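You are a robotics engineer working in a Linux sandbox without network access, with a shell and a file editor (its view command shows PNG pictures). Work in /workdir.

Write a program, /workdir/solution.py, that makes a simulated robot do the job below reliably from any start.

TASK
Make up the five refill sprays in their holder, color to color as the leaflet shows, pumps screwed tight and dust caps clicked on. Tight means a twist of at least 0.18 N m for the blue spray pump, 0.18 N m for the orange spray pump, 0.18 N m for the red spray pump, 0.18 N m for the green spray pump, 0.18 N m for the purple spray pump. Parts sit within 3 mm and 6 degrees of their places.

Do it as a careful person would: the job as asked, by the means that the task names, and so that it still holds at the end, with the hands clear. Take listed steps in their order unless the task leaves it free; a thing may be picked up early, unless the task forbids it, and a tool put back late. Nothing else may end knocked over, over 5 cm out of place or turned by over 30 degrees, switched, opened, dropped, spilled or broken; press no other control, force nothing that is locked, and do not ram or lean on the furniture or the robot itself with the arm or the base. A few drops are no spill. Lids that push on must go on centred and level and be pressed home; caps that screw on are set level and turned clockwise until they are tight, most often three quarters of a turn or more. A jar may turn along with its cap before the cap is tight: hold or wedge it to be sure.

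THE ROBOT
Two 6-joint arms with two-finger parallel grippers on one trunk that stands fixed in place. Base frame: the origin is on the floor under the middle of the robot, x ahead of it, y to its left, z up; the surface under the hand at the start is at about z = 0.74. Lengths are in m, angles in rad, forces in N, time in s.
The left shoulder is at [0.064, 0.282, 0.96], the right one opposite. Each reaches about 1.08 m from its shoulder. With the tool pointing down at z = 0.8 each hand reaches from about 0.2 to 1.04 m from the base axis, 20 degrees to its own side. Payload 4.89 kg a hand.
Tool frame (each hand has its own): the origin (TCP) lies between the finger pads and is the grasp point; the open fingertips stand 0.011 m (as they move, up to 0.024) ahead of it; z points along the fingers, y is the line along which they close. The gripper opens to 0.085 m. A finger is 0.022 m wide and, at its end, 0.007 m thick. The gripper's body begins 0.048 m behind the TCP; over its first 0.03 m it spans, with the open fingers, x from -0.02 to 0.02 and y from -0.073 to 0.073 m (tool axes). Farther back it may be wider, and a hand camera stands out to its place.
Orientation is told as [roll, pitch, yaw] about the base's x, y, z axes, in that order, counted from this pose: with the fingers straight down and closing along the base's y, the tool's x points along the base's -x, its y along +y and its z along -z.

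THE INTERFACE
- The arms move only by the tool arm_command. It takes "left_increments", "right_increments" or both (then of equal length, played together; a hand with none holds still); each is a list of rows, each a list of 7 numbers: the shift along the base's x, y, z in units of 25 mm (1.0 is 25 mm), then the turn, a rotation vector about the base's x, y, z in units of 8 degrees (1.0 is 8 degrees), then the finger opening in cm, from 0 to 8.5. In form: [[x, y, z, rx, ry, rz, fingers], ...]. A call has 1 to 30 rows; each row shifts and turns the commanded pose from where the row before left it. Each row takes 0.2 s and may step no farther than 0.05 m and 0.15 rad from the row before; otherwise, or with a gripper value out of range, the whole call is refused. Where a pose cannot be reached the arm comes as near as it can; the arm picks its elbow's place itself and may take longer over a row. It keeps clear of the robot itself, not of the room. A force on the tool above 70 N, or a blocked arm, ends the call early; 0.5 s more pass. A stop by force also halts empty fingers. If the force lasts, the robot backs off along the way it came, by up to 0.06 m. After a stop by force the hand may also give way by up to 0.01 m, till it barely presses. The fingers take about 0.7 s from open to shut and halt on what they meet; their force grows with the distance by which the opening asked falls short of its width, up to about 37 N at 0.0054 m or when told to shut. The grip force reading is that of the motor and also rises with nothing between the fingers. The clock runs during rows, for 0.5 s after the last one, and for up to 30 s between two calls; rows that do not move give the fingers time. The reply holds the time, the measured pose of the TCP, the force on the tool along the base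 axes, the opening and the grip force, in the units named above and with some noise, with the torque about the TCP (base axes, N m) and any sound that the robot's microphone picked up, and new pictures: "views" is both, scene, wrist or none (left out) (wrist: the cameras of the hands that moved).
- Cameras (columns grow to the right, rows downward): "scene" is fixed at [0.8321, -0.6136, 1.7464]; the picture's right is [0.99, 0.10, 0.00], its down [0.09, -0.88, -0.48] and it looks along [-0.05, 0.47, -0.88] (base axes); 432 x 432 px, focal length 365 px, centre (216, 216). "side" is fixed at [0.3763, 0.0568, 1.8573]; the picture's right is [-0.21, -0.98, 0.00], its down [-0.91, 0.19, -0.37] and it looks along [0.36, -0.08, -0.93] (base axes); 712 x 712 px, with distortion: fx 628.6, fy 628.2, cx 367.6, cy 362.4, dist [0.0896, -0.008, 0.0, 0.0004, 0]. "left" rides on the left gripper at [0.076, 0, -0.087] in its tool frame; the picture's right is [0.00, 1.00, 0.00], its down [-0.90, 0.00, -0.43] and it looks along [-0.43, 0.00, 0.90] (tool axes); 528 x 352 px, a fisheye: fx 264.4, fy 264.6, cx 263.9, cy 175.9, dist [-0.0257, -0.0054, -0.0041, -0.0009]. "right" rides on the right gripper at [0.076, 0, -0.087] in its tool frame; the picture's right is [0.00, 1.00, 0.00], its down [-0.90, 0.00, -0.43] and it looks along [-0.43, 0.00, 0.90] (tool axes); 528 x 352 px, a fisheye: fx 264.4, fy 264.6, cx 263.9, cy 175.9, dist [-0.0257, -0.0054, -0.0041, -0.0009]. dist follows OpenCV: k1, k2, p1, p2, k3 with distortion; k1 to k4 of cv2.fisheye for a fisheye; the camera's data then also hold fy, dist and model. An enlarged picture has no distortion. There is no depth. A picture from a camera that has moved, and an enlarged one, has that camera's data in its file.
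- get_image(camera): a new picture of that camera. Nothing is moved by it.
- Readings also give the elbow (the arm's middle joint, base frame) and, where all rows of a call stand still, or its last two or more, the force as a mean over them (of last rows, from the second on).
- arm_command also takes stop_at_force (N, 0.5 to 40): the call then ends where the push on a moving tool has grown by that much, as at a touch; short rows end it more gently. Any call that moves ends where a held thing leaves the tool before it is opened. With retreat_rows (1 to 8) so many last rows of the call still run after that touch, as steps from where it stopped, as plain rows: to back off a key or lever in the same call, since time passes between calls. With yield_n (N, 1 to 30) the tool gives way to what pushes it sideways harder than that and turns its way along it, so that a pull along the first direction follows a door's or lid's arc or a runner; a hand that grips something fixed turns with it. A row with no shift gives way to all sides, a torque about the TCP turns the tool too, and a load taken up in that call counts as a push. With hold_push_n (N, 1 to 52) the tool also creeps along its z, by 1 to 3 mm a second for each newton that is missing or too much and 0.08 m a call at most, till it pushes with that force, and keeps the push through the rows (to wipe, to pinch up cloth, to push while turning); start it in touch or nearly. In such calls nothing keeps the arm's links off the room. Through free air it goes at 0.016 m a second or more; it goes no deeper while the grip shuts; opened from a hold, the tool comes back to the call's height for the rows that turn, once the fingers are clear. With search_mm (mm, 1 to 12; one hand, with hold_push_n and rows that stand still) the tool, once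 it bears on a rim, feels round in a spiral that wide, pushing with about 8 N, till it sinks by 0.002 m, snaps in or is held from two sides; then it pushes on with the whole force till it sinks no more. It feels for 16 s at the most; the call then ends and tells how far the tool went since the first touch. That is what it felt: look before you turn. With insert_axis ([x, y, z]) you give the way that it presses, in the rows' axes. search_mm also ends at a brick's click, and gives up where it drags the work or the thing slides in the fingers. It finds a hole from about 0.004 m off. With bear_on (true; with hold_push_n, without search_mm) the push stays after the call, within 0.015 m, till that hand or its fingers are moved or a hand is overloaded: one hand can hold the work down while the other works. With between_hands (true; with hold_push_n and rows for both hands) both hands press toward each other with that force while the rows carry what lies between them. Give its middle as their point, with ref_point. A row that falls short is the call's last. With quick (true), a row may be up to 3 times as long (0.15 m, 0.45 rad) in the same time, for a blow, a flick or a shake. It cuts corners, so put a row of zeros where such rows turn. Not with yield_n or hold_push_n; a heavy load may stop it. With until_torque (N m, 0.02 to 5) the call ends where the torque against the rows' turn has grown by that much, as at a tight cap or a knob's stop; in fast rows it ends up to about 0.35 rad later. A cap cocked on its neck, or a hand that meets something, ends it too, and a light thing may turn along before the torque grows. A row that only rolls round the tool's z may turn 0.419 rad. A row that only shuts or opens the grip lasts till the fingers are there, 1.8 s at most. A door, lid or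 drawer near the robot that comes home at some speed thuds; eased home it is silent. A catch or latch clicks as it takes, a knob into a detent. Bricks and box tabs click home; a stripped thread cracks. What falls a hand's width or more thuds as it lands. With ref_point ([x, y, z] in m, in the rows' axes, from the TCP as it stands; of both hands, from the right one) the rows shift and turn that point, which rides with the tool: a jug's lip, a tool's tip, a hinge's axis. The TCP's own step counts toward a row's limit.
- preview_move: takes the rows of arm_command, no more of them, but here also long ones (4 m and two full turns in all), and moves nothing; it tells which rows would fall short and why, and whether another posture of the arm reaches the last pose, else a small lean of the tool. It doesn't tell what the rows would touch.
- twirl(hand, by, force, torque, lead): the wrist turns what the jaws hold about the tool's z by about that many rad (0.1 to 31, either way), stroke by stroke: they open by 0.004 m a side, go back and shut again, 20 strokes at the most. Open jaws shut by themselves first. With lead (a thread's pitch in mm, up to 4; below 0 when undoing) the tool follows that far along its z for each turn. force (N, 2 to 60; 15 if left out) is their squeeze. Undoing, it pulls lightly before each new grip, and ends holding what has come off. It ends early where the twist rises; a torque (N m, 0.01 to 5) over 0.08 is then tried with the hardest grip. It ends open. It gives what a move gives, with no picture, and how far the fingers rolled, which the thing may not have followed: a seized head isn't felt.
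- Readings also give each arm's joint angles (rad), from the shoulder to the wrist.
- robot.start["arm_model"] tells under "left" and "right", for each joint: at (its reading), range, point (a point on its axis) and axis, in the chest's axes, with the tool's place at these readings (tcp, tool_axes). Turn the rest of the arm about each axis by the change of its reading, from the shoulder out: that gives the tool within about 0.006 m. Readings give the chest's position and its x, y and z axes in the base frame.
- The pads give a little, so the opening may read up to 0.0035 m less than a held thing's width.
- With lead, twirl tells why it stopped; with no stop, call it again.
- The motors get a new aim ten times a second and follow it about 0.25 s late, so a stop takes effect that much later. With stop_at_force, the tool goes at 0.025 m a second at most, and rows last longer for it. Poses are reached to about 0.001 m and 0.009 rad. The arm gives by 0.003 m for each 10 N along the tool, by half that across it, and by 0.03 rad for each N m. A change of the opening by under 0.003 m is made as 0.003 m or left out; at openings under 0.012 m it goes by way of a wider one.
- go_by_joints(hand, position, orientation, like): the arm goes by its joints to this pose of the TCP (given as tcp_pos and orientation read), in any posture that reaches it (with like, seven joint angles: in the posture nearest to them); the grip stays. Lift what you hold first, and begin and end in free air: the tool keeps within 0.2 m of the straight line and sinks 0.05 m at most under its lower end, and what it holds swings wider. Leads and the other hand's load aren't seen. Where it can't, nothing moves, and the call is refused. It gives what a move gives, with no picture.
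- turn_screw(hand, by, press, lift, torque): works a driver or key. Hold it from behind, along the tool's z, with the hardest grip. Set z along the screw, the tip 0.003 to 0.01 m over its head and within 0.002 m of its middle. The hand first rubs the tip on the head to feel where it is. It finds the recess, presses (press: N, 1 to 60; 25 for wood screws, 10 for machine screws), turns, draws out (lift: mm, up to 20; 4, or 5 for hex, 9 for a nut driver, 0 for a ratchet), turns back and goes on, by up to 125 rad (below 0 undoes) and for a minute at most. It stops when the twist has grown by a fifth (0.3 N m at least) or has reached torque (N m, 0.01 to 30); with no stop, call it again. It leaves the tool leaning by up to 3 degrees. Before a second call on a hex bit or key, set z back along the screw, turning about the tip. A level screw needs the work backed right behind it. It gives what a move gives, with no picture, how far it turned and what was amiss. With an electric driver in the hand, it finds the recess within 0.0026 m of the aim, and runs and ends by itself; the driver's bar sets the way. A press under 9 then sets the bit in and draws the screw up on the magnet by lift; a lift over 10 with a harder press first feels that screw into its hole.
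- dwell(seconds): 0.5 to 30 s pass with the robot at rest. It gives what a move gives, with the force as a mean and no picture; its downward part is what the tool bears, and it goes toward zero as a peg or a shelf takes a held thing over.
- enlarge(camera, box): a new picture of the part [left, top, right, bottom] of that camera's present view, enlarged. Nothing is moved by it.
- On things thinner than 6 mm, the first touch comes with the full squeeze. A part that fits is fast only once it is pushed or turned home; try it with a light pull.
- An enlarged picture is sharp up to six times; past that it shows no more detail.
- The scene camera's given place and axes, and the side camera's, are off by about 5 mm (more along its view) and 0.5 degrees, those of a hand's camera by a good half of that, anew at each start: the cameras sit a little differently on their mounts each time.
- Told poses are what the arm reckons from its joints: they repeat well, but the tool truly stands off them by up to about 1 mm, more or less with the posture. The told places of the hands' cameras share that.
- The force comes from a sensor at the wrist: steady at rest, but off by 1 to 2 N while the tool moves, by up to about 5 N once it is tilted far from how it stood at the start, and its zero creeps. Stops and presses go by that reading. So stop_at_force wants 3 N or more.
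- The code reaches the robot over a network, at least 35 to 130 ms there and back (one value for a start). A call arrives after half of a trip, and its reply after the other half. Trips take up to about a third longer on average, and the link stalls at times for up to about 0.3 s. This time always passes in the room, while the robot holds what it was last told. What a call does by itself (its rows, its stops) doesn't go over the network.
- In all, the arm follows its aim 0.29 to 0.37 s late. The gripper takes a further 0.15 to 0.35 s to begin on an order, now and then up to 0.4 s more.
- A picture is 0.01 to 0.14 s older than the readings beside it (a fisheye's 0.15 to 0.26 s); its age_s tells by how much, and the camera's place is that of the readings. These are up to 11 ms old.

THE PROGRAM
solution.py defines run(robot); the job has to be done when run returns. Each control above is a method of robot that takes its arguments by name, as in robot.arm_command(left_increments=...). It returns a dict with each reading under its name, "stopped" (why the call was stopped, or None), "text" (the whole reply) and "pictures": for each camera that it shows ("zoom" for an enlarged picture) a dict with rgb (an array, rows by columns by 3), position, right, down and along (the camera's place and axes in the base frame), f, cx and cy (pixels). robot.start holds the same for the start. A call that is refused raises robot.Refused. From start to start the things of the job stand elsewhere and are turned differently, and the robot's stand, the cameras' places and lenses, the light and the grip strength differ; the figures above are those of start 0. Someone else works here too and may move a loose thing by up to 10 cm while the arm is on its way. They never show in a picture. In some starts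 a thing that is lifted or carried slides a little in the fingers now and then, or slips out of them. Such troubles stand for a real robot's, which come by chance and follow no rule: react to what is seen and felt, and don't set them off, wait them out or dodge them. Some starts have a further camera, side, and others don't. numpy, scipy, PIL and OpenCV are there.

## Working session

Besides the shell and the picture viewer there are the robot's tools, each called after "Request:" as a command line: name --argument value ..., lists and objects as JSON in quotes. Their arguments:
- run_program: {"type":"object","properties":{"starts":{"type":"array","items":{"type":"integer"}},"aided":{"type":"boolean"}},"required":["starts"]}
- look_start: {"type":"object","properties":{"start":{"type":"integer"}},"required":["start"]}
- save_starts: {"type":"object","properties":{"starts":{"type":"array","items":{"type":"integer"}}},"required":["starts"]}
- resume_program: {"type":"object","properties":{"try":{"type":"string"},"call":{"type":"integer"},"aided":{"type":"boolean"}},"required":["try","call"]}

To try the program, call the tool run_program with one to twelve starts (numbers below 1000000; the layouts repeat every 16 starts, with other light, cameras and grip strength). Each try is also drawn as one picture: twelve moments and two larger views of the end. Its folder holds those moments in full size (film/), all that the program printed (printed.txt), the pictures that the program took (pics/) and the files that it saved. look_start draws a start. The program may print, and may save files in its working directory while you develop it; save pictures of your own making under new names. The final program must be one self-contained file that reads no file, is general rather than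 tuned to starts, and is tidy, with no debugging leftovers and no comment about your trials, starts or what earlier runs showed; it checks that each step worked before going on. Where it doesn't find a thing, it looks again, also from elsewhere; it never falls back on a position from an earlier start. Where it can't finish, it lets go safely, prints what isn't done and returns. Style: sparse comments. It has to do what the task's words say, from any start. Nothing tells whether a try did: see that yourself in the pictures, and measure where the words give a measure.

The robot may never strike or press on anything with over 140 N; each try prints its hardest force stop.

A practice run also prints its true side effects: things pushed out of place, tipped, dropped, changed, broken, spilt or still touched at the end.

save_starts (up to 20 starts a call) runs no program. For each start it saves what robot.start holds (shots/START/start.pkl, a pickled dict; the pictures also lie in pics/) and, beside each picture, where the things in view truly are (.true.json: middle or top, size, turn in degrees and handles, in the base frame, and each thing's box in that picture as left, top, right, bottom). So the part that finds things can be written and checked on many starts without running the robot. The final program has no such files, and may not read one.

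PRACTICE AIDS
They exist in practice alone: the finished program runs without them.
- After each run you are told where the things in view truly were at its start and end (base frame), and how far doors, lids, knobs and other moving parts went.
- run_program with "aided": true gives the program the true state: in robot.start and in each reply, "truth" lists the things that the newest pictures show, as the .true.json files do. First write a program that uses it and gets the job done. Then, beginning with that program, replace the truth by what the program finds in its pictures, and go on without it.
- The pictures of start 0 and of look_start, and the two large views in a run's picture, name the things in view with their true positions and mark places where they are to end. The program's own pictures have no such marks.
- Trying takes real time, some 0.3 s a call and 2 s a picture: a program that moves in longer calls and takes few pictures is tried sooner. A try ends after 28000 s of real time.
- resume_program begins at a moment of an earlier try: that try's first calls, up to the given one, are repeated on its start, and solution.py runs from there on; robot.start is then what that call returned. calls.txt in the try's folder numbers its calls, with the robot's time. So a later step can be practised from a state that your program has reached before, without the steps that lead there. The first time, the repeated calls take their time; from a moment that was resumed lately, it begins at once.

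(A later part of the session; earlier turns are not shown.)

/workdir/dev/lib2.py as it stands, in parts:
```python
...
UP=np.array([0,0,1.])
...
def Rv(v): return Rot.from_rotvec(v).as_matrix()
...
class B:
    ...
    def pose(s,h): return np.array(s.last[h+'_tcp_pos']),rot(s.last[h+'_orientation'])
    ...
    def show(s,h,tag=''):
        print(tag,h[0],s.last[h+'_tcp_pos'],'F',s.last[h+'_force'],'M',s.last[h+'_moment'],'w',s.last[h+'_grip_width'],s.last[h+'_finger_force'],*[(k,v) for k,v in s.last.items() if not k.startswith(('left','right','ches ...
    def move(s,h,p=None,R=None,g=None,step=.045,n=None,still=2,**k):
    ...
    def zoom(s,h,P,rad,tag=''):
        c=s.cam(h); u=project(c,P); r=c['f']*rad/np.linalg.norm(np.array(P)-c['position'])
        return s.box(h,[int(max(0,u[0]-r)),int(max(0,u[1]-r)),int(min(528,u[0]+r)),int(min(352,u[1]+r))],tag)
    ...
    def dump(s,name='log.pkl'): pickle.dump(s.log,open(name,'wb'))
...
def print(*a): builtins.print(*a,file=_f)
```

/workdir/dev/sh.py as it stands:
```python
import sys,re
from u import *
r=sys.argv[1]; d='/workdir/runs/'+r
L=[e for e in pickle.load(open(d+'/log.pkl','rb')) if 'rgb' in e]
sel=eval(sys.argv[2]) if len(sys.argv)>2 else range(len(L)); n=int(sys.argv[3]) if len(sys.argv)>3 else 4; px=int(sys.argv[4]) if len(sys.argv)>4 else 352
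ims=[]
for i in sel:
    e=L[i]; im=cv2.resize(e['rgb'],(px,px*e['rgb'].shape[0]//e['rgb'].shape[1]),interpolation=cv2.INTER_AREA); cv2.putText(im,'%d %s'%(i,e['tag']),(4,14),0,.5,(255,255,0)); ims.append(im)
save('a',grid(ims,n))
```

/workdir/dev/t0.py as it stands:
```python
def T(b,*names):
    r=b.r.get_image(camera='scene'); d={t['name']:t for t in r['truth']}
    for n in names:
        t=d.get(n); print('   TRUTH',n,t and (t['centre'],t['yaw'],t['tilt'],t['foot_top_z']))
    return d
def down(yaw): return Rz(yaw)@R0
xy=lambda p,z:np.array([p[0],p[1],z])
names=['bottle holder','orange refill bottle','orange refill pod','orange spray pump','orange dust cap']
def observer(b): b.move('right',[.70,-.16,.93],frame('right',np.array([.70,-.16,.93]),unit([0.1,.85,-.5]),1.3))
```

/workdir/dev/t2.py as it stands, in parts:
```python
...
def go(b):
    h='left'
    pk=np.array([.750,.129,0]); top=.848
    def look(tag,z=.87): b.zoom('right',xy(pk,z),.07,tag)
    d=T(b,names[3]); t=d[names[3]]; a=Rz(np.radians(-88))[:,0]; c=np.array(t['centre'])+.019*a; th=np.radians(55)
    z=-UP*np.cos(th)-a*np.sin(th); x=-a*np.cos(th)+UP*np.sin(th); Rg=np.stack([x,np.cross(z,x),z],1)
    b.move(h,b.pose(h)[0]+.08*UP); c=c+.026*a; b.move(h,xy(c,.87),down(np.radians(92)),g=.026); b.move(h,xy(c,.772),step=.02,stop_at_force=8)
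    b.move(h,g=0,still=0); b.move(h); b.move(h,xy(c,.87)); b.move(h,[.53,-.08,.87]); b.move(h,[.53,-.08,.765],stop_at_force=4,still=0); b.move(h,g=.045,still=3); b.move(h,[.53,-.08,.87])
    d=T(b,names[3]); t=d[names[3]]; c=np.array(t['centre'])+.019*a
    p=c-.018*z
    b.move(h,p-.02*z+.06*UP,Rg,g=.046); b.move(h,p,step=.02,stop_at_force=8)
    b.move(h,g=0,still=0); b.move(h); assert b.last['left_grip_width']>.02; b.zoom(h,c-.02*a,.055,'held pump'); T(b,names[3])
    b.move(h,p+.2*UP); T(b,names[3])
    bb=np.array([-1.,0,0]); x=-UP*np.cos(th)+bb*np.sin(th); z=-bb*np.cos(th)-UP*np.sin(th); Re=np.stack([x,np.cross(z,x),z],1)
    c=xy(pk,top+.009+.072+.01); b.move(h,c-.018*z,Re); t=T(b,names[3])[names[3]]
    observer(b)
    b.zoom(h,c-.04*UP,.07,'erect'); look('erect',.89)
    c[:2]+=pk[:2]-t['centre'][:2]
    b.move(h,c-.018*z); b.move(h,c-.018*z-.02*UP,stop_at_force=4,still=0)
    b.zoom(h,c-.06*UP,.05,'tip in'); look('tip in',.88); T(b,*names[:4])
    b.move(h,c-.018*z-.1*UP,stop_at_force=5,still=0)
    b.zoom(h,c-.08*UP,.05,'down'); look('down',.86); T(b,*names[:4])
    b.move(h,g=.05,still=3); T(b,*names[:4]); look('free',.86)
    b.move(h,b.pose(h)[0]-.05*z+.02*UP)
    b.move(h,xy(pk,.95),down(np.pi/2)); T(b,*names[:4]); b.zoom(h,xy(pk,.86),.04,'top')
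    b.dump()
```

```bash
cd /workdir/dev; python sh.py 009_start1; cut -c1-150 ../runs/009_start1/dbg.txt | sed 's/, /,/g' | grep -v -e holder -e refill
```

```text
   TRUTH orange spray pump ([0.665,0.106,0.755],7.0,90,[0.737,0.773])
err [-0.6 -0.3  0.2] l [0.666,0.0607,0.8702] F [-0.3,0.1,-0.2] M [-0.02,-0.05,-0.02] w 0.026 0.0
err [ 0.2  0.4 -0.2] l [0.6668,0.0614,0.7718] F [0.3,0.3,-0.2] M [-0.06,0.01,0.01] w 0.026 0.1
err [0.  0.  0.1] l [0.6668,0.0614,0.7719] F [0.2,0.0,0.1] M [-0.03,0.02,0.02] w 0.0189 38.8
err [ 0.5 -0.5  6.7] l [0.5305,-0.0805,0.7717] F [0.8,-0.4,0.8] M [-0.04,0.07,0.0] w 0.0189 39.3 ('stopped',"stopped in row 3 (left hand): the 
err [-0.1  0.2  0.1] l [0.5304,-0.0803,0.7718] F [0.5,0.2,0.0] M [-0.04,0.05,0.0] w 0.0451 0.2
   TRUTH orange spray pump ([0.53,-0.034,0.755],0.0,90,[0.737,0.773])
err [-0.7  2.2 18.5] l [0.531,-0.0819,0.8553] F [0.6,-0.4,-0.6] M [0.1,0.07,0.04] w 0.0451 0.0
err [ 0.3 -3.8 18.9] l [0.5315,-0.0715,0.7842] F [0.5,-0.4,0.7] M [0.01,0.03,0.0] w 0.0451 0.0 ('stopped',"stopped in row 5 (left hand): the fo
err [0.5 0.2 7.6] l [0.532,-0.0713,0.7918] F [-0.4,2.1,17.6] M [0.24,0.13,-0.02] w 0.0256 38.7
   TRUTH orange spray pump ([0.529,-0.04,0.765],4.0,110,[0.729,0.8])
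err [ -0.9  -0.3 -79.8] l [0.5303,-0.068,0.8855] F [0.2,-0.4,-0.9] M [0.1,0.03,-0.05] w 0.0 31.7 ('stopped','stopped in row 3 (left hand): the 
   TRUTH orange spray pump ([0.526,-0.035,0.755],10.0,90,[0.737,0.773])
   TRUTH orange spray pump ([0.526,-0.035,0.755],10.0,90,[0.737,0.773])
err [0.1 0.2 0.7] l [0.9638,0.2932,0.9344] F [0.7,-0.4,-0.7] M [0.07,-0.04,-0.01] w 0.0 31.5
   TRUTH orange spray pump ([0.526,-0.035,0.755],10.0,90,[0.737,0.773])
err [ 0.3 -0.  -0. ] l [0.964,0.293,0.8537] F [0.5,-0.3,-0.3] M [0.02,0.0,-0.03] w 0.0 31.0
   TRUTH orange spray pump ([0.526,-0.035,0.755],10.0,90,[0.737,0.773])
err [-0.3 -0.3 -0.2] l [0.9637,0.2927,0.8535] F [0.5,-0.4,-0.4] M [0.03,-0.01,-0.01] w 0.0496 0.1
   TRUTH orange spray pump ([0.526,-0.035,0.755],10.0,90,[0.737,0.773])
   TRUTH orange spray pump ([0.526,-0.035,0.755],10.0,90,[0.737,0.773])
```

View /workdir/v/a.png

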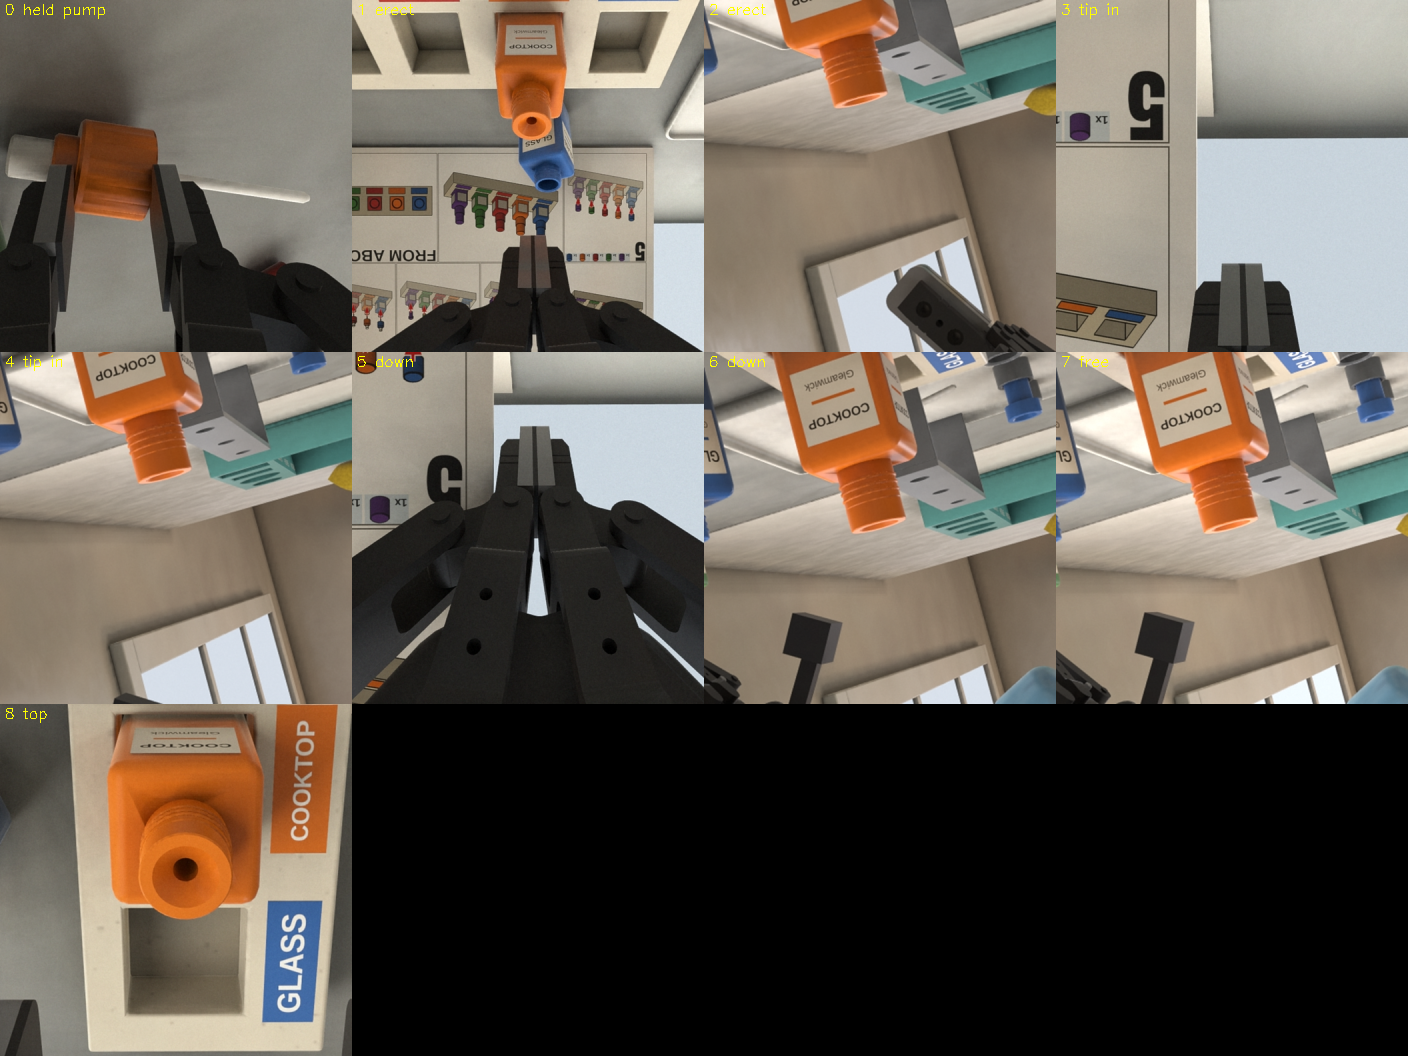

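```bash
cd /workdir; python - <<'E'
s=open('dev/t2.py').read()
s=s.replace("b.move(h,[.53,-.08,.87]); b.move(h,[.53,-.08,.765],stop_at_force=4,still=0); b.move(h,g=.045,still=3); b.move(h,[.53,-.08,.87])",
"""b.move('right',[.45,-.4,1.15]); b.move(h,[.56,-.02,.87],down(0)); b.move(h,[.56,-.02,.765],stop_at_force=4,still=0); b.move(h,g=.045,still=3); b.move(h,[.56,-.02,.87])
    a=np.array([-1.,0,0]); z=-UP*np.cos(th)-a*np.sin(th); x=-a*np.cos(th)+UP*np.sin(th); Rg=np.stack([x,np.cross(z,x),z],1)""")
s=s.replace("th=np.radians(55)","th=np.radians(45)")
s=s.replace("[.56,-.02,","[.6,-.02,")
s=s.replace("    b.move(h,p+.2*UP); T(b,names[3])","    b.move(h,p+.2*UP); assert b.last['left_grip_width']>.02; T(b,names[3])")
open('dev/t2.py','w').write(s)
E
cat dev/lib2.py dev/t0.py dev/t2.py > solution.py; sed -n 95,112p solution.py | cut -c1-220
```

```text
    d=T(b,names[3]); t=d[names[3]]; a=Rz(np.radians(-88))[:,0]; c=np.array(t['centre'])+.019*a; th=np.radians(45)
    z=-UP*np.cos(th)-a*np.sin(th); x=-a*np.cos(th)+UP*np.sin(th); Rg=np.stack([x,np.cross(z,x),z],1)
    b.move(h,b.pose(h)[0]+.08*UP); c=c+.026*a; b.move(h,xy(c,.87),down(np.radians(92)),g=.026); b.move(h,xy(c,.772),step=.02,stop_at_force=8)
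    b.move(h,g=0,still=0); b.move(h); b.move(h,xy(c,.87)); b.move('right',[.45,-.4,1.15]); b.move(h,[.6,-.02,.87],down(0)); b.move(h,[.6,-.02,.765],stop_at_force=4,still=0); b.move(h,g=.045,still=3); b.move(h,[.6,-.02,.8
    a=np.array([-1.,0,0]); z=-UP*np.cos(th)-a*np.sin(th); x=-a*np.cos(th)+UP*np.sin(th); Rg=np.stack([x,np.cross(z,x),z],1)
    d=T(b,names[3]); t=d[names[3]]; c=np.array(t['centre'])+.019*a
    p=c-.018*z
    b.move(h,p-.02*z+.06*UP,Rg,g=.046); b.move(h,p,step=.02,stop_at_force=8)
    b.move(h,g=0,still=0); b.move(h); assert b.last['left_grip_width']>.02; b.zoom(h,c-.02*a,.055,'held pump'); T(b,names[3])
    b.move(h,p+.2*UP); assert b.last['left_grip_width']>.02; T(b,names[3])
    bb=np.array([-1.,0,0]); x=-UP*np.cos(th)+bb*np.sin(th); z=-bb*np.cos(th)-UP*np.sin(th); Re=np.stack([x,np.cross(z,x),z],1)
    c=xy(pk,top+.009+.072+.01); b.move(h,c-.018*z,Re); t=T(b,names[3])[names[3]]
    observer(b)
    b.zoom(h,c-.04*UP,.07,'erect'); look('erect',.89)
    c[:2]+=pk[:2]-t['centre'][:2]
    b.move(h,c-.018*z); b.move(h,c-.018*z-.02*UP,stop_at_force=4,still=0)
    b.zoom(h,c-.06*UP,.05,'tip in'); look('tip in',.88); T(b,*names[:4])
    b.move(h,c-.018*z-.1*UP,stop_at_force=5,still=0)
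```

Request:
resume_program --try "006_start1" --call 39 --aided true

```text
start 1: the program ran to its end; ended at 132 s after 44 calls; force stops 0; side effects: none; picture: runs/010_start1/film.png
truly, at the start (base frame, m): bottle holder middle [0.742, 0.06, 0.76], turned -90.0 degrees; blue refill bottle middle [0.841, 0.145, 0.789], turned 113.0 degrees; blue refill pod middle [0.694, 0.39, 0.762], turned -90.0 degrees; orange refill bottle middle [0.698, 0.553, 0.789], turned -126.0 degrees; orange refill pod middle [0.559, 0.549, 0.758], turned 0.0 degrees; red refill bottle middle [0.642, -0.328, 0.793], turned 180.0 degrees; red refill pod middle [0.823, 0.37, 0.762], turned -160.0 degrees; green refill bottle middle [0.978, 0.428, 0.789], turned 86.0 degrees; green refill pod middle [0.698, -0.282, 0.762], turned -28.0 degrees; purple refill bottle middle [0.959, -0.212, 0.789], turned 24.0 degrees; purple refill pod middle [0.694, -0.22, 0.762], turned -90.0 degrees; blue spray pump middle [0.559, 0.174, 0.756], turned 106.0 degrees; blue dust cap middle [0.632, 0.444, 0.758], turned 71.0 degrees; orange spray pump middle [0.644, 0.102, 0.756], turned -87.0 degrees; orange dust cap middle [0.531, 0.13, 0.754], turned -83.0 degrees; red spray pump middle [0.774, 0.368, 0.759], turned 119.0 degrees
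truly, at the end (base frame, m): bottle holder middle [0.742, 0.06, 0.76], turned -90.0 degrees; blue refill bottle middle [0.844, 0.143, 0.789], turned 117.0 degrees; blue refill pod middle [0.694, 0.39, 0.762], turned -90.0 degrees; orange refill bottle middle [0.75, 0.129, 0.799], turned 0.0 degrees; orange refill pod middle [0.75, 0.129, 0.838], turned 90.0 degrees; red refill bottle middle [0.642, -0.328, 0.793], turned 180.0 degrees; red refill pod middle [0.823, 0.37, 0.762], turned -160.0 degrees; green refill bottle middle [0.978, 0.428, 0.789], turned 86.0 degrees; purple refill bottle middle [0.959, -0.212, 0.789], turned 24.0 degrees; purple refill pod middle [0.694, -0.22, 0.762], turned -90.0 degrees; blue spray pump middle [0.559, 0.174, 0.756], turned 106.0 degrees; blue dust cap middle [0.632, 0.444, 0.758], turned 71.0 degrees; orange spray pump middle [0.811, 0.118, 0.793], turned 90.0 degrees; orange dust cap middle [0.531, 0.13, 0.754], turned -83.0 degrees; red spray pump middle [0.774, 0.368, 0.759], turned 119.0 degrees; red dust cap middle [0.615, 0.081, 0.754], turned 35.0 degrees
```

```bash
cd /workdir/dev; python sh.py 010_start1; cut -c1-150 ../runs/010_start1/dbg.txt | sed 's/, /,/g' | grep -v -e holder -e refill
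```

```text
   TRUTH orange spray pump ([0.665,0.106,0.755],7.0,90,[0.737,0.773])
err [-0.4 -0.   0. ] l [0.6662,0.061,0.87] F [-0.3,0.2,0.0] M [-0.02,-0.05,-0.03] w 0.026 0.0
err [0.2 0.1 0. ] l [0.6668,0.0611,0.772] F [0.2,0.3,0.0] M [-0.08,0.01,0.01] w 0.026 0.1
err [ 0.  -0.1  0.1] l [0.6668,0.061,0.7721] F [0.2,0.3,0.0] M [-0.07,0.01,0.01] w 0.0189 38.8
err [-0.1  0.1  5.1] l [0.5999,-0.0199,0.7701] F [0.7,-0.2,1.2] M [-0.01,0.02,-0.02] w 0.0189 38.5 ('stopped',"stopped in row 3 (left hand): th
err [0.  0.1 0.1] l [0.5999,-0.0198,0.7702] F [0.5,0.0,0.3] M [0.0,0.05,-0.01] w 0.0451 0.1
   TRUTH orange spray pump ([0.645,-0.02,0.76],-93.0,100,[0.733,0.788])
err [ 1.1 -0.3 -0.6] l [0.6002,-0.0203,0.8463] F [0.8,-1.1,-0.8] M [0.11,-0.05,0.04] w 0.0451 0.0
err [-0.1  0.6 -0.1] l [0.6132,-0.0194,0.7726] F [0.9,-0.6,-0.1] M [0.05,0.03,-0.01] w 0.0451 0.0
err [-0.2 -0.1  0.1] l [0.613,-0.0195,0.7727] F [-0.1,-0.4,-0.4] M [0.02,0.0,-0.04] w 0.0304 38.3
   TRUTH orange spray pump ([0.645,-0.019,0.76],-92.0,100,[0.733,0.788])
   TRUTH orange spray pump ([0.645,-0.02,0.96],-92.0,100,[0.932,0.988])
   TRUTH orange spray pump ([0.748,0.13,0.919],103.0,10,[0.864,0.975])
err [-0.2 -0.5 10.5] l [0.7391,0.1275,0.9422] F [1.0,-0.6,0.6] M [0.05,-0.04,-0.01] w 0.0304 38.9 ('stopped',"stopped in row 1 (left hand): the
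   TRUTH orange spray pump ([0.75,0.128,0.909],103.0,10,[0.854,0.965])
err [ 0.2 -0.6 90.5] l [0.7395,0.1274,0.9422] F [0.7,-0.5,0.6] M [0.05,0.02,0.01] w 0.0304 38.5 ('stopped',"stopped in row 1 (left hand): the f
   TRUTH orange spray pump ([0.75,0.128,0.909],103.0,10,[0.854,0.965])
err [0. 0. 0.] l [0.7395,0.1274,0.9422] F [1.0,-0.6,-0.6] M [0.05,0.01,0.0] w 0.0504 0.1
   TRUTH orange spray pump ([0.811,0.118,0.793],90.0,180,[0.74,0.846])
   TRUTH orange spray pump ([0.811,0.118,0.793],90.0,180,[0.74,0.846])
```

View /workdir/v/a.png

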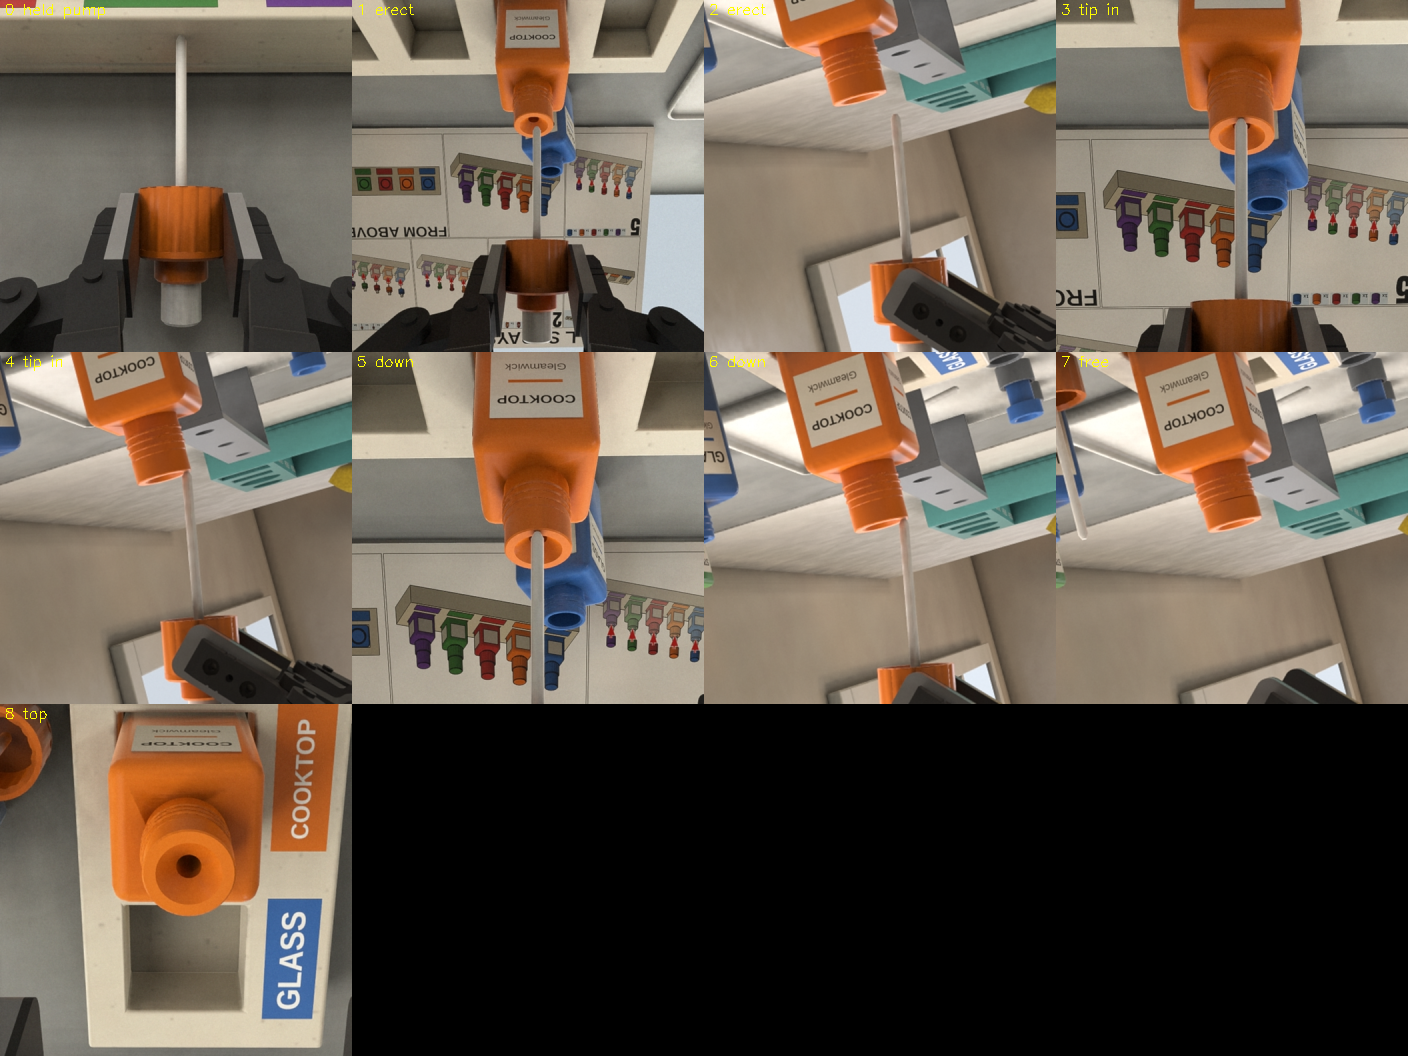

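```bash
cd /workdir; sed -n 55,66p runs/010_start1/calls.txt; cat > dev/t3.py <<'E'
def run(robot):
    b=B(robot)
    try: go(b)
    finally: b.dump()
def go(b):
    h='left'; b.g[h]=0
    pk=np.array([.750,.129,0]); top=.848
    def look(tag,z=.87): b.zoom('right',xy(pk,z),.06,tag)
    t=T(b,names[3])[names[3]]; c=np.array(t['centre']); p,R=b.pose(h); Q=Rv([0,-np.radians(10),0])
    b.move(h,xy(pk,.915)+Q@(p-c),Q@R); t=T(b,names[3])[names[3]]; assert t['tilt']<4
    p,R=b.pose(h); z=R[:,2]
    b.move(h,p-.02*UP,stop_at_force=4,still=0); assert not b.last['stopped']
    look('tip in',.88); T(b,names[3])
    b.move(h,p-.1*UP,stop_at_force=5,still=0)
    b.zoom(h,xy(pk,.86),.04,'down'); look('down',.86); T(b,*names[:4])
    b.move(h,g=.05,still=3); T(b,names[3]); look('free',.86)
    b.move(h,b.pose(h)[0]-.05*z+.02*UP)
    b.move(h,xy(pk,.95),down(np.pi/2)); t=T(b,names[3])[names[3]]; b.zoom(h,xy(pk,.86),.04,'top')
    b.move(h,xy(t['centre'],t['centre'][2]+.019+.012),step=.02,stop_at_force=5)
    look('around'); b.move(h,g=0,still=0); look('shut')
    for i in range(3):
        b.last=b.r.twirl(hand=h,by=6.3,force=30,torque=.25,lead=3); print(b.last['text'][:b.last['text'].find('left_tcp_pos')]); b.show(h); print(b.last['text'][-300:]); T(b,*names[:4]); look('twirl')
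        if b.last['stopped']: break
E
cat dev/lib2.py dev/t0.py dev/t3.py > solution.py
```

```text
55 102.0 s arm_command
56 106.2 s arm_command
57 107.5 s arm_command
58 108.8 s arm_command
59 108.9 s enlarge
60 108.9 s get_image
61 111.1 s arm_command
62 111.1 s get_image
63 116.7 s arm_command
64 116.8 s get_image
65 120.3 s arm_command
66 120.4 s enlarge
```

Request:
resume_program --try "010_start1" --call 65 --aided true

```text
start 1: the program ran to its end; ended at 226 s after 32 calls; force stops 0; side effects: none; picture: runs/011_start1/film.png
truly, at the start (base frame, m): bottle holder middle [0.742, 0.06, 0.76], turned -90.0 degrees; blue refill bottle middle [0.841, 0.145, 0.789], turned 113.0 degrees; blue refill pod middle [0.694, 0.39, 0.762], turned -90.0 degrees; orange refill bottle middle [0.698, 0.553, 0.789], turned -126.0 degrees; orange refill pod middle [0.559, 0.549, 0.758], turned 0.0 degrees; red refill bottle middle [0.642, -0.328, 0.793], turned 180.0 degrees; red refill pod middle [0.823, 0.37, 0.762], turned -160.0 degrees; green refill bottle middle [0.978, 0.428, 0.789], turned 86.0 degrees; green refill pod middle [0.698, -0.282, 0.762], turned -28.0 degrees; purple refill bottle middle [0.959, -0.212, 0.789], turned 24.0 degrees; purple refill pod middle [0.694, -0.22, 0.762], turned -90.0 degrees; blue spray pump middle [0.559, 0.174, 0.756], turned 106.0 degrees; blue dust cap middle [0.632, 0.444, 0.758], turned 71.0 degrees; orange spray pump middle [0.644, 0.102, 0.756], turned -87.0 degrees; orange dust cap middle [0.531, 0.13, 0.754], turned -83.0 degrees; red spray pump middle [0.774, 0.368, 0.759], turned 119.0 degrees
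truly, at the end (base frame, m): bottle holder middle [0.742, 0.06, 0.76], turned -90.0 degrees; blue refill bottle middle [0.841, 0.145, 0.789], turned 113.0 degrees; blue refill pod middle [0.694, 0.39, 0.762], turned -90.0 degrees; orange refill bottle middle [0.75, 0.128, 0.799], turned -2.0 degrees; orange refill pod middle [0.75, 0.128, 0.838], turned 87.0 degrees; red refill bottle middle [0.642, -0.328, 0.793], turned 180.0 degrees; red refill pod middle [0.823, 0.37, 0.762], turned -160.0 degrees; green refill bottle middle [0.978, 0.428, 0.789], turned 86.0 degrees; purple refill bottle middle [0.959, -0.212, 0.789], turned 24.0 degrees; purple refill pod middle [0.694, -0.22, 0.762], turned -90.0 degrees; blue spray pump middle [0.559, 0.174, 0.756], turned 106.0 degrees; blue dust cap middle [0.632, 0.444, 0.758], turned 71.0 degrees; orange spray pump middle [0.75, 0.128, 0.829], turned 104.0 degrees; orange dust cap middle [0.531, 0.13, 0.754], turned -83.0 degrees; red spray pump middle [0.774, 0.368, 0.759], turned 119.0 degrees; red dust cap middle [0.615, 0.081, 0.754], turned 35.0 degrees
```

```bash
cd /workdir/dev; python sh.py 011_start1; cut -c1-420 ../runs/011_start1/dbg.txt | sed 's/, /,/g' | grep -v -e ^right -e ^chest -e ^$
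```

```text
   TRUTH orange spray pump ([0.748,0.13,0.919],103.0,10,[0.864,0.975])
   TRUTH orange spray pump ([0.749,0.129,0.915],103.0,1,[0.862,0.968])
err [0.2 0.  0.5] l [0.7331,0.1282,0.9259] F [1.0,-0.9,-1.1] M [0.08,-0.11,0.06] w 0.0304 38.8
   TRUTH orange spray pump ([0.749,0.129,0.895],103.0,1,[0.842,0.949])
err [ 0.2 -0.1 23.3] l [0.7331,0.1281,0.8687] F [1.7,-1.2,0.0] M [0.05,-0.13,0.06] w 0.0304 38.9 ('stopped',"stopped in row 2 (left hand): the force on the tool changed by as much as was asked; the commanded pose now lies on the row's line,as far along as the tool got") ('stopped in row 2 (left hand)',"the force on the tool changed by as much as was asked; the commanded pose now lies on the row's line,as fa
   TRUTH bottle holder ([0.742,0.06,0.76],-90.0,0,[0.74,0.78])
   TRUTH orange refill bottle ([0.749,0.129,0.799],0.0,0,[0.75,0.848])
   TRUTH orange refill pod ([0.749,0.129,0.839],90.0,0,[0.82,0.857])
   TRUTH orange spray pump ([0.75,0.129,0.838],103.0,0,[0.785,0.891])
err [0. 0. 0.] l [0.7331,0.1281,0.8687] F [1.3,-0.7,-0.9] M [0.08,-0.07,0.04] w 0.0504 0.0
   TRUTH orange spray pump ([0.749,0.129,0.838],103.0,0,[0.785,0.891])
   TRUTH orange spray pump ([0.749,0.129,0.838],103.0,0,[0.785,0.891])
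err [0.1 0.  0.9] l [0.7491,0.129,0.8699] F [0.3,0.1,1.0] M [-0.01,0.03,-0.01] w 0.0504 0.0
err [0.  0.  0.1] l [0.7491,0.129,0.87] F [0.8,0.1,0.9] M [0.0,0.08,-0.01] w 0.0304 38.7
t: 162.9
 l [0.7497,0.1276,0.8671] F [0.2,-0.1,-0.2] M [0.04,0.03,0.0] w 0.0451 0.2 ('fingers rolled',6.301) ('strokes',3)
2,-0.02]
fingers rolled: 6.301
strokes: 3
   TRUTH bottle holder ([0.742,0.06,0.76],-90.0,0,[0.74,0.78])
   TRUTH orange refill bottle ([0.75,0.128,0.799],-1.0,0,[0.75,0.848])
   TRUTH orange refill pod ([0.75,0.128,0.838],88.0,0,[0.82,0.857])
   TRUTH orange spray pump ([0.75,0.128,0.835],102.0,0,[0.782,0.888])
t: 194.6
 l [0.7505,0.1281,0.8642] F [0.2,0.4,0.0] M [-0.09,0.04,-0.01] w 0.0451 0.0 ('fingers rolled',6.301) ('strokes',3)
21,0.02]
fingers rolled: 6.301
strokes: 3
   TRUTH bottle holder ([0.742,0.06,0.76],-90.0,0,[0.74,0.78])
   TRUTH orange refill bottle ([0.75,0.128,0.799],-1.0,0,[0.75,0.848])
   TRUTH orange refill pod ([0.75,0.129,0.838],87.0,0,[0.82,0.857])
   TRUTH orange spray pump ([0.75,0.128,0.832],103.0,0,[0.779,0.885])
t: 226.1
 l [0.75,0.1271,0.8614] F [0.6,-0.2,-0.5] M [0.04,0.09,-0.02] w 0.0451 0.1 ('fingers rolled',6.301) ('strokes',3)
2,-0.01]
fingers rolled: 6.301
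strokes: 3
   TRUTH bottle holder ([0.742,0.06,0.76],-90.0,0,[0.74,0.78])
   TRUTH orange refill bottle ([0.75,0.128,0.799],-2.0,0,[0.75,0.848])
   TRUTH orange refill pod ([0.75,0.128,0.838],87.0,0,[0.82,0.857])
   TRUTH orange spray pump ([0.75,0.128,0.829],104.0,0,[0.776,0.882])
```

View /workdir/v/a.png

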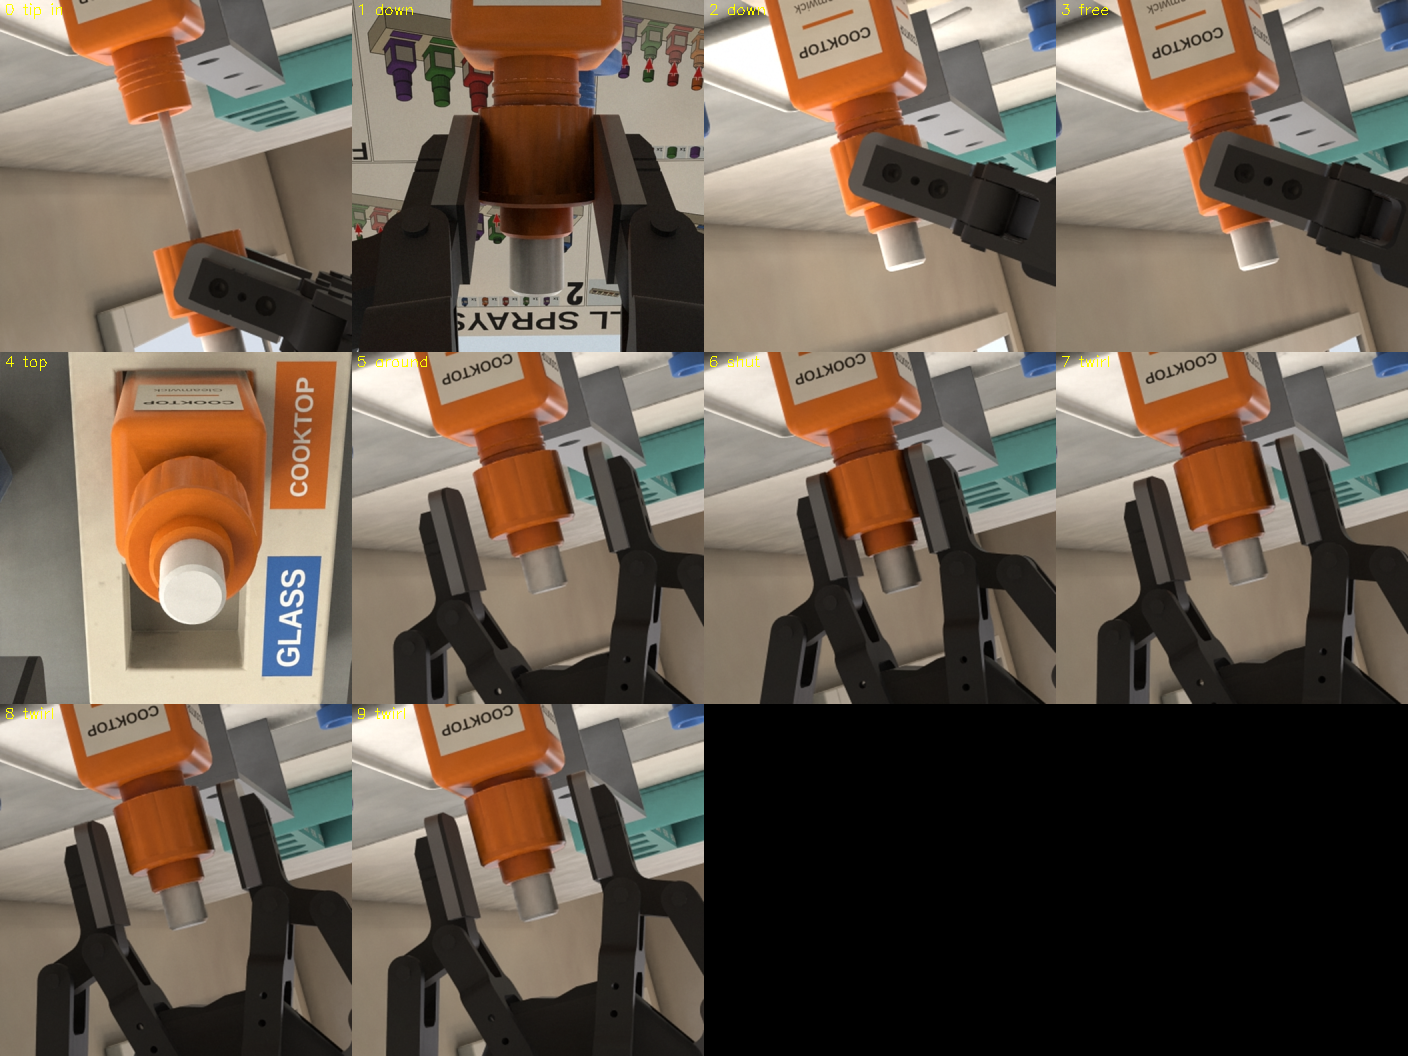

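```bash
cd /workdir; tail -2 runs/011_start1/calls.txt; cat > dev/t4.py <<'E'
def run(robot):
    b=B(robot)
    try: go(b)
    finally: b.dump()
def go(b):
    h='left'; b.g[h]=.045
    pk=np.array([.750,.128,0])
    def look(tag,z=.87): b.zoom('right',xy(pk,z),.06,tag)
    for i in range(3):
        b.last=b.r.twirl(hand=h,by=6.3,force=30,torque=.25,lead=3); print(b.last['text'][:b.last['text'].find('left_tcp_pos')]); b.show(h); T(b,*names[:4]); look('twirl')
        if b.last['fingers rolled']<6.2: break
    print(b.last['left_joint angles'])
    b.move(h,xy(pk,.97)); d=T(b,names[3],names[4]); top=d[names[3]]['foot_top_z'][1]; pk=np.array(d[names[3]]['centre']); c=d[names[4]]['centre']
    b.move(h,xy(c,.9),down(0),g=.045); b.move(h,xy(c,.775),step=.02,stop_at_force=8); b.move(h,g=0,still=0); b.zoom(h,xy(c,.755),.03,'cap')
    b.move(h,xy(c,.97)); b.move(h,xy(pk,.97),down(np.pi/2)); b.move(h,xy(pk,top+.035+.004)); look('over'); T(b,names[4])
    b.move(h,xy(pk,top),stop_at_force=4,still=0); T(b,names[4]); look('touch')
    for i in range(8):
        p=b.pose(h)[0]; b.move(h,p-.0015*UP,still=3); b.show(h); T(b,names[4])
        if b.last['left_force'][2]>30: break
    look('pressed')
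    b.move(h,g=.045,still=3); b.move(h,xy(pk,.97)); T(b,*names); look('end')
E
cat dev/lib2.py dev/t0.py dev/t4.py > solution.py
```

```text
96 226.1 s get_image
97 226.2 s enlarge
```

Request:
resume_program --try "011_start1" --call 97 --aided true

```text
start 1: the program ran to its end; ended at 281 s after 40 calls; force stops 0; side effects: none; picture: runs/012_start1/film.png
truly, at the start (base frame, m): bottle holder middle [0.742, 0.06, 0.76], turned -90.0 degrees; blue refill bottle middle [0.841, 0.145, 0.789], turned 113.0 degrees; blue refill pod middle [0.694, 0.39, 0.762], turned -90.0 degrees; orange refill bottle middle [0.698, 0.553, 0.789], turned -126.0 degrees; orange refill pod middle [0.559, 0.549, 0.758], turned 0.0 degrees; red refill bottle middle [0.642, -0.328, 0.793], turned 180.0 degrees; red refill pod middle [0.823, 0.37, 0.762], turned -160.0 degrees; green refill bottle middle [0.978, 0.428, 0.789], turned 86.0 degrees; green refill pod middle [0.698, -0.282, 0.762], turned -28.0 degrees; purple refill bottle middle [0.959, -0.212, 0.789], turned 24.0 degrees; purple refill pod middle [0.694, -0.22, 0.762], turned -90.0 degrees; blue spray pump middle [0.559, 0.174, 0.756], turned 106.0 degrees; blue dust cap middle [0.632, 0.444, 0.758], turned 71.0 degrees; orange spray pump middle [0.644, 0.102, 0.756], turned -87.0 degrees; orange dust cap middle [0.531, 0.13, 0.754], turned -83.0 degrees; red spray pump middle [0.774, 0.368, 0.759], turned 119.0 degrees
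truly, at the end (base frame, m): bottle holder middle [0.742, 0.06, 0.76], turned -90.0 degrees; blue refill bottle middle [0.841, 0.145, 0.789], turned 113.0 degrees; blue refill pod middle [0.694, 0.39, 0.762], turned -90.0 degrees; orange refill bottle middle [0.751, 0.128, 0.799], turned 1.0 degrees; red refill bottle middle [0.642, -0.328, 0.793], turned 180.0 degrees; red refill pod middle [0.823, 0.37, 0.762], turned -160.0 degrees; green refill bottle middle [0.978, 0.428, 0.789], turned 86.0 degrees; green refill pod middle [0.698, -0.282, 0.762], turned -28.0 degrees; purple refill bottle middle [0.959, -0.212, 0.789], turned 24.0 degrees; purple refill pod middle [0.694, -0.22, 0.762], turned -90.0 degrees; blue spray pump middle [0.559, 0.174, 0.756], turned 106.0 degrees; blue dust cap middle [0.632, 0.444, 0.758], turned 71.0 degrees; orange spray pump middle [0.751, 0.128, 0.829], turned 86.0 degrees; orange dust cap middle [0.751, 0.128, 0.874], turned 8.0 degrees; red spray pump middle [0.774, 0.368, 0.759], turned 119.0 degrees; red dust cap middle [0.615, 0.081, 0.754], turned 35.0 degrees
```

```bash
cd /workdir/dev; python sh.py 012_start1; cut -c1-520 ../runs/012_start1/dbg.txt | sed 's/, /,/g' | grep -v -e ^right -e ^chest -e ^$
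```

```text
t: 240.6
 l [0.7502,0.1269,0.8616] F [0.6,0.1,0.3] M [0.0,0.1,0.0] w 0.0451 0.1 ('stopped','the twist at the wrist rose to the torque asked for') ('fingers rolled',0.227) ('strokes',2)
   TRUTH bottle holder ([0.742,0.06,0.76],-90.0,0,[0.74,0.78])
   TRUTH orange refill bottle ([0.75,0.128,0.799],1.0,0,[0.75,0.848])
   TRUTH orange refill pod None
   TRUTH orange spray pump ([0.75,0.128,0.829],86.0,0,[0.776,0.882])
[0.227,0.738,0.0,1.283,2.019,1.585,-1.705]
   TRUTH orange spray pump ([0.75,0.128,0.829],86.0,0,[0.776,0.882])
   TRUTH orange dust cap ([0.531,0.13,0.754],-83.0,0,[0.74,0.768])
err [ 0.7  0.1 -0.2] l [0.5317,0.1301,0.8998] F [0.7,-0.1,0.1] M [0.03,0.09,-0.01] w 0.0451 0.1
err [-0.5  0.3  0.3] l [0.5305,0.1303,0.7753] F [-0.1,0.1,0.4] M [-0.04,-0.03,-0.03] w 0.0451 0.1
err [0. 0. 0.] l [0.5305,0.1303,0.7753] F [0.1,0.0,0.6] M [-0.04,-0.02,-0.02] w 0.0269 38.7
   TRUTH orange dust cap ([0.75,0.129,0.899],8.0,0,[0.885,0.913])
err [ 0.1 -0.3 14.7] l [0.7501,0.1277,0.8967] F [0.3,0.2,1.3] M [-0.06,0.04,0.0] w 0.0269 38.4 ('stopped',"stopped in row 1 (left hand): the force on the tool changed by as much as was asked; the commanded pose now lies on the row's line,as far along as the tool got") ('stopped in row 1 (left hand)',"the force on the tool changed by as much as was asked; the commanded pose now lies on the row's line,as far along as the tool got")
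   TRUTH orange dust cap ([0.75,0.129,0.875],8.0,0,[0.861,0.889])
 l [0.7502,0.1277,0.8966] F [0.1,0.4,3.9] M [-0.06,0.05,0.0] w 0.0269 39.0
   TRUTH orange dust cap ([0.75,0.129,0.875],8.0,0,[0.861,0.889])
 l [0.7504,0.1276,0.8965] F [0.0,0.3,5.8] M [-0.04,0.07,0.01] w 0.0269 39.3
   TRUTH orange dust cap ([0.75,0.129,0.875],8.0,0,[0.861,0.889])
 l [0.7502,0.1277,0.8964] F [0.4,0.3,7.6] M [-0.04,0.04,0.0] w 0.0269 38.6
   TRUTH orange dust cap ([0.75,0.129,0.875],8.0,0,[0.861,0.889])
 l [0.7503,0.1275,0.8954] F [-0.4,0.1,9.8] M [0.03,0.16,-0.01] w 0.0269 38.8 ('heard','snap')
   TRUTH orange dust cap ([0.75,0.128,0.874],8.0,0,[0.86,0.888])
 l [0.7501,0.1275,0.8954] F [0.2,0.4,11.9] M [0.0,0.13,0.0] w 0.0269 38.8
   TRUTH orange dust cap ([0.75,0.128,0.874],8.0,0,[0.86,0.888])
 l [0.7502,0.1274,0.8954] F [-0.3,0.5,15.1] M [0.02,0.13,-0.02] w 0.0269 38.8
   TRUTH orange dust cap ([0.75,0.128,0.874],8.0,0,[0.86,0.888])
 l [0.7504,0.1275,0.8954] F [-0.7,0.0,17.0] M [0.03,0.16,-0.02] w 0.0269 38.8
   TRUTH orange dust cap ([0.75,0.128,0.874],8.0,0,[0.86,0.888])
 l [0.7506,0.1273,0.8953] F [-1.2,0.8,20.6] M [0.0,0.19,-0.03] w 0.0269 38.2
   TRUTH orange dust cap ([0.751,0.128,0.874],8.0,0,[0.86,0.888])
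err [ 0.1  0.1 -0.8] l [0.7507,0.1274,0.8945] F [0.6,0.1,0.0] M [-0.02,0.1,-0.01] w 0.0456 0.1
err [-1.1  0.4 -9.5] l [0.7489,0.1284,0.9605] F [0.8,0.3,-0.6] M [-0.05,0.1,-0.03] w 0.0456 0.1
   TRUTH bottle holder ([0.742,0.06,0.76],-90.0,0,[0.74,0.78])
   TRUTH orange refill bottle ([0.751,0.128,0.799],1.0,0,[0.75,0.848])
   TRUTH orange refill pod None
   TRUTH orange spray pump ([0.751,0.128,0.829],86.0,0,[0.776,0.882])
   TRUTH orange dust cap ([0.751,0.128,0.874],8.0,0,[0.86,0.888])
```

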